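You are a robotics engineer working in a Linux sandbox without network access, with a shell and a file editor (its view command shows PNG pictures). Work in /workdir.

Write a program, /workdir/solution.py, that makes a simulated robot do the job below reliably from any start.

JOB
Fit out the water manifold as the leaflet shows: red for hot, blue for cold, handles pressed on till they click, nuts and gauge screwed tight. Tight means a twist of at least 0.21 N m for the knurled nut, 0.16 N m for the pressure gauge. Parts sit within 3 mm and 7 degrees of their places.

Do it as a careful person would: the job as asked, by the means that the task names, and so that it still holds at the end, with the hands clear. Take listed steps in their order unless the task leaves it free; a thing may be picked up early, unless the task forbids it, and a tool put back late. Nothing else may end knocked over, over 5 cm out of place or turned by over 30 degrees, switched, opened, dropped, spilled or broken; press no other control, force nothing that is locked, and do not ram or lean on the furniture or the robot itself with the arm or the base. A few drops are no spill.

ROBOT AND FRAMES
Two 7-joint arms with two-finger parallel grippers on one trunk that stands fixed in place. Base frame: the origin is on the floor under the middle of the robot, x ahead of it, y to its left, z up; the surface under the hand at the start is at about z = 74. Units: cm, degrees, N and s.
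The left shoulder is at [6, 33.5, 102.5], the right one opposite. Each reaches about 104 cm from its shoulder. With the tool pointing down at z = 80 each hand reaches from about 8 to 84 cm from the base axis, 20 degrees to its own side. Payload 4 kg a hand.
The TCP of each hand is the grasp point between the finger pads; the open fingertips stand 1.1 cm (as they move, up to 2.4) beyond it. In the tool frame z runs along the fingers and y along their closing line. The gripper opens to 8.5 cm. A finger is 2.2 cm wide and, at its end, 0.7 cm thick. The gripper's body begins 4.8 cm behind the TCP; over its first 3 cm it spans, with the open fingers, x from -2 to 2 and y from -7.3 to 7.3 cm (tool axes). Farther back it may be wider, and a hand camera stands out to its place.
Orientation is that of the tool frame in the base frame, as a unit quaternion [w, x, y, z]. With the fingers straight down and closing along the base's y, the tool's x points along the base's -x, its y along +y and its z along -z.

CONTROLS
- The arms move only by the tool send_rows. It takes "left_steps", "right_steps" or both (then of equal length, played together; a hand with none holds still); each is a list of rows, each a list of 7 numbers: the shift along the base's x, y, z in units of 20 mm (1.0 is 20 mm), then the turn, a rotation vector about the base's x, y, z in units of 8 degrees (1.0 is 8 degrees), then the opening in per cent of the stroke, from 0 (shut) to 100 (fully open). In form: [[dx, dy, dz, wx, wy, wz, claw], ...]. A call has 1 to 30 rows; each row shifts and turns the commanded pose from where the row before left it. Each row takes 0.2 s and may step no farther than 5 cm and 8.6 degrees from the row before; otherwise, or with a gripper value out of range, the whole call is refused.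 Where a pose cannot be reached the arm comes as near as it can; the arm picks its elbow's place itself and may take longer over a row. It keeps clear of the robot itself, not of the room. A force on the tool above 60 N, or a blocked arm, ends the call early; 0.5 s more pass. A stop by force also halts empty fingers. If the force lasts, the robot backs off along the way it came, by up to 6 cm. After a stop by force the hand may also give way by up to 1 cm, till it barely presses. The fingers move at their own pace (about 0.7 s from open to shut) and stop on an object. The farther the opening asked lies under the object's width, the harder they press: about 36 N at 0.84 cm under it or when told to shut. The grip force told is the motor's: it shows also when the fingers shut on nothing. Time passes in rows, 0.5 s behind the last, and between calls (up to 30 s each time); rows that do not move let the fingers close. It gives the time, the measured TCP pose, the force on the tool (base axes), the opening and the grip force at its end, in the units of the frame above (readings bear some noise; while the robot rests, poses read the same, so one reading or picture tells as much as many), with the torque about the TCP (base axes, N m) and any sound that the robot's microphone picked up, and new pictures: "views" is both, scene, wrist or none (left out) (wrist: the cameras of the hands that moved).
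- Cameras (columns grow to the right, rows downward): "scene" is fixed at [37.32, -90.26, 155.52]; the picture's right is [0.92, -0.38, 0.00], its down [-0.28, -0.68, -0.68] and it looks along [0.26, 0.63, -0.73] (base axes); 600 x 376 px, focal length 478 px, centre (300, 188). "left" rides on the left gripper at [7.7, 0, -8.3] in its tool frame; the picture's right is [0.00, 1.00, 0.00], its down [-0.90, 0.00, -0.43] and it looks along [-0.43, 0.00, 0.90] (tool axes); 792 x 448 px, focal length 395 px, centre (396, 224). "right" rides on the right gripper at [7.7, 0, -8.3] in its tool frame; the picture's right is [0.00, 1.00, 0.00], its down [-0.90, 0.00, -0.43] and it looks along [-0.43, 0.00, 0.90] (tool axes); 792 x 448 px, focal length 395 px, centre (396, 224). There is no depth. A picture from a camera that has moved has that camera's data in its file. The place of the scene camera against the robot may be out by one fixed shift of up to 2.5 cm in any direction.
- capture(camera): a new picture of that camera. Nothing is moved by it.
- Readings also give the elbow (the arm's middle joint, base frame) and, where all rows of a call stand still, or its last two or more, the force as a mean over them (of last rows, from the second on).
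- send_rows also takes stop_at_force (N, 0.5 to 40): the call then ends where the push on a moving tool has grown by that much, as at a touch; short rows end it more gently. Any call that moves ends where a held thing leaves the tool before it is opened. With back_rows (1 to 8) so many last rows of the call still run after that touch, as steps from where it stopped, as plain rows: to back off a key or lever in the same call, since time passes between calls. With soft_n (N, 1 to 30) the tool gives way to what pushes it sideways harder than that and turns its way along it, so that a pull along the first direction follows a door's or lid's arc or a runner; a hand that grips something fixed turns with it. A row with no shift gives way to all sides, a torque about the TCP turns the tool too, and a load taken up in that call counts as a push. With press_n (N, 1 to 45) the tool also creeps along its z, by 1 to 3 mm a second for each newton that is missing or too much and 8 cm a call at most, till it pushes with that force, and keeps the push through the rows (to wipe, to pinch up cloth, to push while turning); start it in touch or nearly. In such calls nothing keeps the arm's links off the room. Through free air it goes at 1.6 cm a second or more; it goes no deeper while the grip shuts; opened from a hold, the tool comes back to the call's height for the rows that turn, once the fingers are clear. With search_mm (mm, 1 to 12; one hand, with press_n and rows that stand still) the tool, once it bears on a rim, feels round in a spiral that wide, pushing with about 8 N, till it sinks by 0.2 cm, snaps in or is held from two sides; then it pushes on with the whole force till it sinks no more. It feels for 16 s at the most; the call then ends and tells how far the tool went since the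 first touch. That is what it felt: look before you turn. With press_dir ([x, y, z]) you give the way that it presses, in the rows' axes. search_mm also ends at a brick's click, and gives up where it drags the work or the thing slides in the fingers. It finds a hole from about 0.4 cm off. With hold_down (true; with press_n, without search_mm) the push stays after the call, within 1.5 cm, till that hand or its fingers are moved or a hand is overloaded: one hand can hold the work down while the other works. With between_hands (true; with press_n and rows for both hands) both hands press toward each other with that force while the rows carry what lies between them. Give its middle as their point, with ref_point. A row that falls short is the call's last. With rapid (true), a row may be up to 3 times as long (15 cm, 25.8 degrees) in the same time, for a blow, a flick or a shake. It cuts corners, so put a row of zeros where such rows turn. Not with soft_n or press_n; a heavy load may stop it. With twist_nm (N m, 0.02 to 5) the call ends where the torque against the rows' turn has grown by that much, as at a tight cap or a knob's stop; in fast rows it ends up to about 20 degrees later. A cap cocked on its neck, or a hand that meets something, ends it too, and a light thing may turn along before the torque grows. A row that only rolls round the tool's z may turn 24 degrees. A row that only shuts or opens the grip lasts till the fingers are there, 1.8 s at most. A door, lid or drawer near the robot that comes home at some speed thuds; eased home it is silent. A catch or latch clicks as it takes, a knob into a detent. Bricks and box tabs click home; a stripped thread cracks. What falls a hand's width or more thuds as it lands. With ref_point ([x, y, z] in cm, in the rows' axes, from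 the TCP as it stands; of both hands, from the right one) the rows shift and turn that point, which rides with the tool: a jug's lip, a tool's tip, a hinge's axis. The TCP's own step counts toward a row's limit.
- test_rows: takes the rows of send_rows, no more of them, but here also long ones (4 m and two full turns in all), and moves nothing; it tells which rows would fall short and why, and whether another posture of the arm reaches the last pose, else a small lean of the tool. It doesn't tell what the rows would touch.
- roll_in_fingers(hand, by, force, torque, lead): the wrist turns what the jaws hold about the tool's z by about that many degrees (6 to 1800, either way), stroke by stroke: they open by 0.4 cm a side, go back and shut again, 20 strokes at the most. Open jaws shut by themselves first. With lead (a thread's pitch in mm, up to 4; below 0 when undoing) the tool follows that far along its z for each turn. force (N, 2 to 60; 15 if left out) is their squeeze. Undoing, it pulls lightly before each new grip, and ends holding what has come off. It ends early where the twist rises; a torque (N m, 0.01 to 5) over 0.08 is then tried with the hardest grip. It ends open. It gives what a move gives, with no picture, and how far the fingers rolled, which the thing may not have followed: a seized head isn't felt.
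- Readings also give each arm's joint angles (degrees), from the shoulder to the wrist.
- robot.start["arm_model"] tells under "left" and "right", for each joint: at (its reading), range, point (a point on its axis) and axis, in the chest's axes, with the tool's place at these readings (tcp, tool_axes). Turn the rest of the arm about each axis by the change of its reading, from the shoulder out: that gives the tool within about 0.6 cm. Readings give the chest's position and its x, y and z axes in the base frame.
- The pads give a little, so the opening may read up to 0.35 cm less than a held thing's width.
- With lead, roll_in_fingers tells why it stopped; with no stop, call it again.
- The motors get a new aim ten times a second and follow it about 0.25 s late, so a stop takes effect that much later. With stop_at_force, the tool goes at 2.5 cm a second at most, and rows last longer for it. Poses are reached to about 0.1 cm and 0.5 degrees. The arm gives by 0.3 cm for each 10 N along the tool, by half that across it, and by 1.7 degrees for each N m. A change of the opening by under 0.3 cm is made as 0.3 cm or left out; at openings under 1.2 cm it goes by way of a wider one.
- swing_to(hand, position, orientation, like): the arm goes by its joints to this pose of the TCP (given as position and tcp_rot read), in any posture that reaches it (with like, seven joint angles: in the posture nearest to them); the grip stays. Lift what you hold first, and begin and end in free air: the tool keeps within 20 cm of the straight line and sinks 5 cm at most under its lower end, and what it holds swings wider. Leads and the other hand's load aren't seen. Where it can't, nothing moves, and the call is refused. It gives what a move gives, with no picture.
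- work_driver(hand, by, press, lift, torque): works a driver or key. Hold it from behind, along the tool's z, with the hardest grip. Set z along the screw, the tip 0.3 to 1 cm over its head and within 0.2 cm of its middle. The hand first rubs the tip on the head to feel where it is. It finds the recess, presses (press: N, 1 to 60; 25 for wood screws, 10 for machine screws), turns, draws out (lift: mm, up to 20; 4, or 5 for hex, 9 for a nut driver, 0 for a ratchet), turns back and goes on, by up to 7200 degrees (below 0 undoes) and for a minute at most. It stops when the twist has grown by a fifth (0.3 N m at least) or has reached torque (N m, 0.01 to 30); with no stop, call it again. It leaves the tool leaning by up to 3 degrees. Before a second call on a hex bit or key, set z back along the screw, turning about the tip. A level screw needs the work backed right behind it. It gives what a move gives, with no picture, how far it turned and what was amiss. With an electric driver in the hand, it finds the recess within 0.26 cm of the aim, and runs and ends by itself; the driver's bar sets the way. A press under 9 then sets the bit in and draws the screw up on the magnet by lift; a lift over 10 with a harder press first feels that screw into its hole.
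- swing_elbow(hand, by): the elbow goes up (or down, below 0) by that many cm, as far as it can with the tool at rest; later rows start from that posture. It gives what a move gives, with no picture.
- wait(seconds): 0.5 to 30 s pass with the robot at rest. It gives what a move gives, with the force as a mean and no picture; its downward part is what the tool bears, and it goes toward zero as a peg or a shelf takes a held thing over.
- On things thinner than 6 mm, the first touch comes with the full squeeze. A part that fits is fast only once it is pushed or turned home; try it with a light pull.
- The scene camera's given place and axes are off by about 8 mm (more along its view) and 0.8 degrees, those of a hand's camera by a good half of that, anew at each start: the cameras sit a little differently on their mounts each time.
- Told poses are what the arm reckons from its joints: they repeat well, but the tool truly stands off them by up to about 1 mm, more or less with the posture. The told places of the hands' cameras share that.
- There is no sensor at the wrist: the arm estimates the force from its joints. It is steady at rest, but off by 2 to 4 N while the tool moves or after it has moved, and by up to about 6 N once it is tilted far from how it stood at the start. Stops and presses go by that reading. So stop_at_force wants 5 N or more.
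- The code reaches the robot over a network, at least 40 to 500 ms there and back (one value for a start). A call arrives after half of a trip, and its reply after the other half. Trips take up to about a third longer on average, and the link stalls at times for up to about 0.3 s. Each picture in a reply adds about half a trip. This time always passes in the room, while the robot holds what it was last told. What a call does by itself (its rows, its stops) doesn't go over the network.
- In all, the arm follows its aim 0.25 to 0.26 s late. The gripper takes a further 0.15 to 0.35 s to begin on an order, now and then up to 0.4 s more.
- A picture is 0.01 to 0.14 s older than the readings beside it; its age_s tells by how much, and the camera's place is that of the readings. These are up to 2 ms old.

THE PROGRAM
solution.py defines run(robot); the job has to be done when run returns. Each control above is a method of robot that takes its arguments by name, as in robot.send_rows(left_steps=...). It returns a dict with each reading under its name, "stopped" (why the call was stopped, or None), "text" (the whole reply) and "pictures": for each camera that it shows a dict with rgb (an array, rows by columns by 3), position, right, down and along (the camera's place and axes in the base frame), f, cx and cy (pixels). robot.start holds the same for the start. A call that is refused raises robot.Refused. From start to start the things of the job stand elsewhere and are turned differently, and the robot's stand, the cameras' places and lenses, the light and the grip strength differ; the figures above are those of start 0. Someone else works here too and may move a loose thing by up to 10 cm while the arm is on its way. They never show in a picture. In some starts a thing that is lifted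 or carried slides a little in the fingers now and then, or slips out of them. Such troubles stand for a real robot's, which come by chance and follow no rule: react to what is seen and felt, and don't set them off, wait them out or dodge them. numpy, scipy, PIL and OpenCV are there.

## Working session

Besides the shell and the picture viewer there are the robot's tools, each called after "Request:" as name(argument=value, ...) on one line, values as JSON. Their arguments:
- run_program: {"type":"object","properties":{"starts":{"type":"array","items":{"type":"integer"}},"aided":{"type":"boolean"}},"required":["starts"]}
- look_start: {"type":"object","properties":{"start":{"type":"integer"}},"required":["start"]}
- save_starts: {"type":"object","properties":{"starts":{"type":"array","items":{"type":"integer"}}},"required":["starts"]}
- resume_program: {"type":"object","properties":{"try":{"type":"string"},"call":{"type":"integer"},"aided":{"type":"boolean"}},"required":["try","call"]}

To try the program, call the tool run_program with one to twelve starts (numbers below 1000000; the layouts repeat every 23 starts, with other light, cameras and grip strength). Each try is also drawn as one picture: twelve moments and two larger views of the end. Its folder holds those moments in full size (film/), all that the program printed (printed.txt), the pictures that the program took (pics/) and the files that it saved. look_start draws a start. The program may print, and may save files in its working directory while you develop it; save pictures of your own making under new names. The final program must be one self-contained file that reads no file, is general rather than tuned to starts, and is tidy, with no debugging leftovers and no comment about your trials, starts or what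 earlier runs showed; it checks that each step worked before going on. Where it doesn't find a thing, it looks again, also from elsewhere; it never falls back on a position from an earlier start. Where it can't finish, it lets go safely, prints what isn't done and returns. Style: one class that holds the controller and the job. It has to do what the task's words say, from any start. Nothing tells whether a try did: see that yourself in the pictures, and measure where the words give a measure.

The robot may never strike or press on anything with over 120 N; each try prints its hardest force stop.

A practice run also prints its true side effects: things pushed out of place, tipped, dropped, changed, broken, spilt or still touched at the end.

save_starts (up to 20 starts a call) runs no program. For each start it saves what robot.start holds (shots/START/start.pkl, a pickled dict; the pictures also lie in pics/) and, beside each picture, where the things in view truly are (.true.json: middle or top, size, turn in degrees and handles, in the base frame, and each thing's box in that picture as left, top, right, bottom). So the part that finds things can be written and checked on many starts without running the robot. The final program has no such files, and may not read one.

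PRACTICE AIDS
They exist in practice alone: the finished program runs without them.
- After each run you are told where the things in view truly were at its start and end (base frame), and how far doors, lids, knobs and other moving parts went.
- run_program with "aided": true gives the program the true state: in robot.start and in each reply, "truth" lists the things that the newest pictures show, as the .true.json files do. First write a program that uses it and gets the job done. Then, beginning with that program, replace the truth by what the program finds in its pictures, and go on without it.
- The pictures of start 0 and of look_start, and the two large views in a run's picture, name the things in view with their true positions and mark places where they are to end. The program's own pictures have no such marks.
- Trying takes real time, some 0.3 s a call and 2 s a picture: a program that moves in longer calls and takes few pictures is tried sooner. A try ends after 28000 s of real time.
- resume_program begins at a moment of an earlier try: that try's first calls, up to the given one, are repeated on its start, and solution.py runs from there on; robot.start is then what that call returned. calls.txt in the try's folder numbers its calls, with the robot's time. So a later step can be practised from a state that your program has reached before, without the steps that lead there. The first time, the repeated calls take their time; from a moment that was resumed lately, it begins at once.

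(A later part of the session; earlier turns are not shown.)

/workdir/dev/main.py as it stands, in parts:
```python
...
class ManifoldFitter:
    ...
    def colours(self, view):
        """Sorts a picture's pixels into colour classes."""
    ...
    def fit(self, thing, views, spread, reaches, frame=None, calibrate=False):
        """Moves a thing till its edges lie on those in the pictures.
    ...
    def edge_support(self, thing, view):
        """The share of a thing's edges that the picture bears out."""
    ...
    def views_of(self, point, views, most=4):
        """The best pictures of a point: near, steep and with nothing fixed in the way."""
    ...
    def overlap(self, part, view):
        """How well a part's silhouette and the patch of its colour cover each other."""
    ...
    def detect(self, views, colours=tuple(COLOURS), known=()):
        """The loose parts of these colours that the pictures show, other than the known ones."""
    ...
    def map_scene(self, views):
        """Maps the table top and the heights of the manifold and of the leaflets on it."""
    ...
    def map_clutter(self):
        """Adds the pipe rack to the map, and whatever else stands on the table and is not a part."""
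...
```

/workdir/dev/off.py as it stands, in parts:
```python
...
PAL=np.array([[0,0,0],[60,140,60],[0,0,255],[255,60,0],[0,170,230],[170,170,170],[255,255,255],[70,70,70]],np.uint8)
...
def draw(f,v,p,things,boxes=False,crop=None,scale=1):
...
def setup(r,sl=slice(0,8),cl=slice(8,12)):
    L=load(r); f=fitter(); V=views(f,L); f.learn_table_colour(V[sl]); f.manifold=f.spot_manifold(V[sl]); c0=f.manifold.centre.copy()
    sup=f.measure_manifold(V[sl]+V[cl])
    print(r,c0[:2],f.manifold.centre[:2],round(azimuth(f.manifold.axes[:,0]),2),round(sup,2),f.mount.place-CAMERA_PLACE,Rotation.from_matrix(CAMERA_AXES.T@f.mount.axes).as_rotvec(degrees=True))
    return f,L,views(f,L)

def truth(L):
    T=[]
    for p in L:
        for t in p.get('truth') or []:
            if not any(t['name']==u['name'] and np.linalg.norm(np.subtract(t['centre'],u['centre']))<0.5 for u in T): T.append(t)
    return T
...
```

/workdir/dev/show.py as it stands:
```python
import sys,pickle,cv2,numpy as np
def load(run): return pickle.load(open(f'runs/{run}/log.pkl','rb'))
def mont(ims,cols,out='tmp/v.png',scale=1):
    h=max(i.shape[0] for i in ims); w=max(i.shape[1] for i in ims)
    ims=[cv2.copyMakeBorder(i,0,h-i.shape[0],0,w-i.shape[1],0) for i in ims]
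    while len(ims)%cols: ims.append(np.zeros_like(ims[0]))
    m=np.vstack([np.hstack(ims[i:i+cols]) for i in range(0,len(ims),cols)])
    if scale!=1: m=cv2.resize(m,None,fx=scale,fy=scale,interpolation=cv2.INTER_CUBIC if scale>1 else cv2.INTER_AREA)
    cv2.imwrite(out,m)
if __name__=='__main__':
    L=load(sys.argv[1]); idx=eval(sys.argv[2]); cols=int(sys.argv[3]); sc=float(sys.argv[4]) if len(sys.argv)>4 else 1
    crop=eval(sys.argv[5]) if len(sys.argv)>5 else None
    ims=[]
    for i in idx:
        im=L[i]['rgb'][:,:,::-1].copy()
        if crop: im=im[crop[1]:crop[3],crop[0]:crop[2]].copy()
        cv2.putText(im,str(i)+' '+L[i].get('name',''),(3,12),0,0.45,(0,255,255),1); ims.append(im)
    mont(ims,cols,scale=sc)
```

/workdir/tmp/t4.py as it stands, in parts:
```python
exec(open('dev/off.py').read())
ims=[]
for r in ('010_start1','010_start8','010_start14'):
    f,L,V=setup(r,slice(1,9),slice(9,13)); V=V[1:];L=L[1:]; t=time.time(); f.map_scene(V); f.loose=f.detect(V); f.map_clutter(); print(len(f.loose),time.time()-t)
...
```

View /workdir/tmp/v.png

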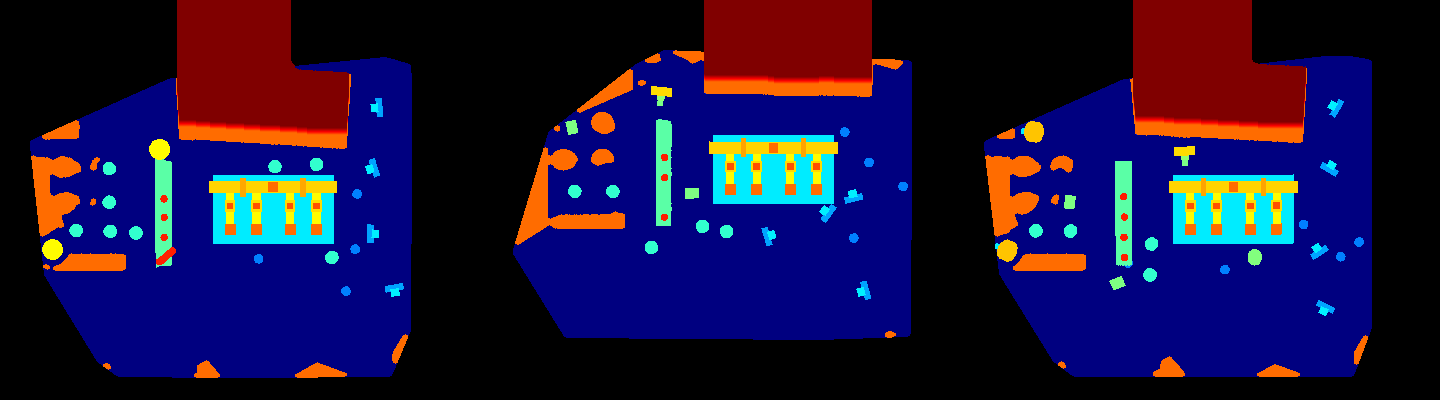

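```bash
cd /workdir; wc -l dev/main.py
cat > tmp/t5.py <<'E'
exec(open('dev/off.py').read())
f,L,V=setup('010_start14',slice(1,9),slice(9,13)); V=V[1:];L=L[1:]; f.map_scene(V)
ims=[]
T=truth(L)
P=[Record(kind='nut',colour='plain',centre=np.array(c),axes=np.eye(3)) for c in ([50.8,-28.9,75.2],[43.9,5.0,75.2],[57.17,25.9,75.2])]+[Record(kind='pipe',colour='blue',centre=np.array([65.5,3.7,78.1]),axes=np.eye(3))]
for p in P:
    vs=f.views_of(p.centre,V); f.fit(p,vs,(.3,.3,1e-3,1e-3,1e-3,10),(.3,.2,.1,.1)); print(p.centre,[(round(float(f.edge_support(p,v)),2),round(f.overlap(p,v),2)) for v in vs])
    for v in (vs*4)[:4]:
        i=[k for k,u in enumerate(V) if u is v][0]
        ims.append(draw(f,v,L[i],[p],crop=(p.centre,3.5,190),scale=3))
        ims.append(draw(f,v,dict(rgb=PAL[f.colours(v)][:,:,::-1]),[],crop=(p.centre,3.5,190),scale=3))
mont(ims,8)
E
python3 tmp/t5.py
```

```text
668 dev/main.py
010_start14 [ 57.25 -23.25] [ 57.61 -23.53] 0.05 0.79 [ 0.37 -0.07 -0.66] [0.05 0.12 0.11]
[ 50.91 -28.87  75.2 ] [(0.71, np.float64(0.71)), (0.8, np.float64(0.81)), (0.8, np.float64(0.65)), (0.72, np.float64(0.67))]
[44.   5.  75.2] [(0.74, np.float64(0.66))]
[57.2  25.88 75.2 ] [(0.48, np.float64(0.74)), (0.46, np.float64(0.78))]
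[65.56  3.69 78.1 ] [(0.69, np.float64(0.72)), (0.52, np.float64(0.65)), (0.54, np.float64(0.72)), (0.44, np.float64(0.6))]
```

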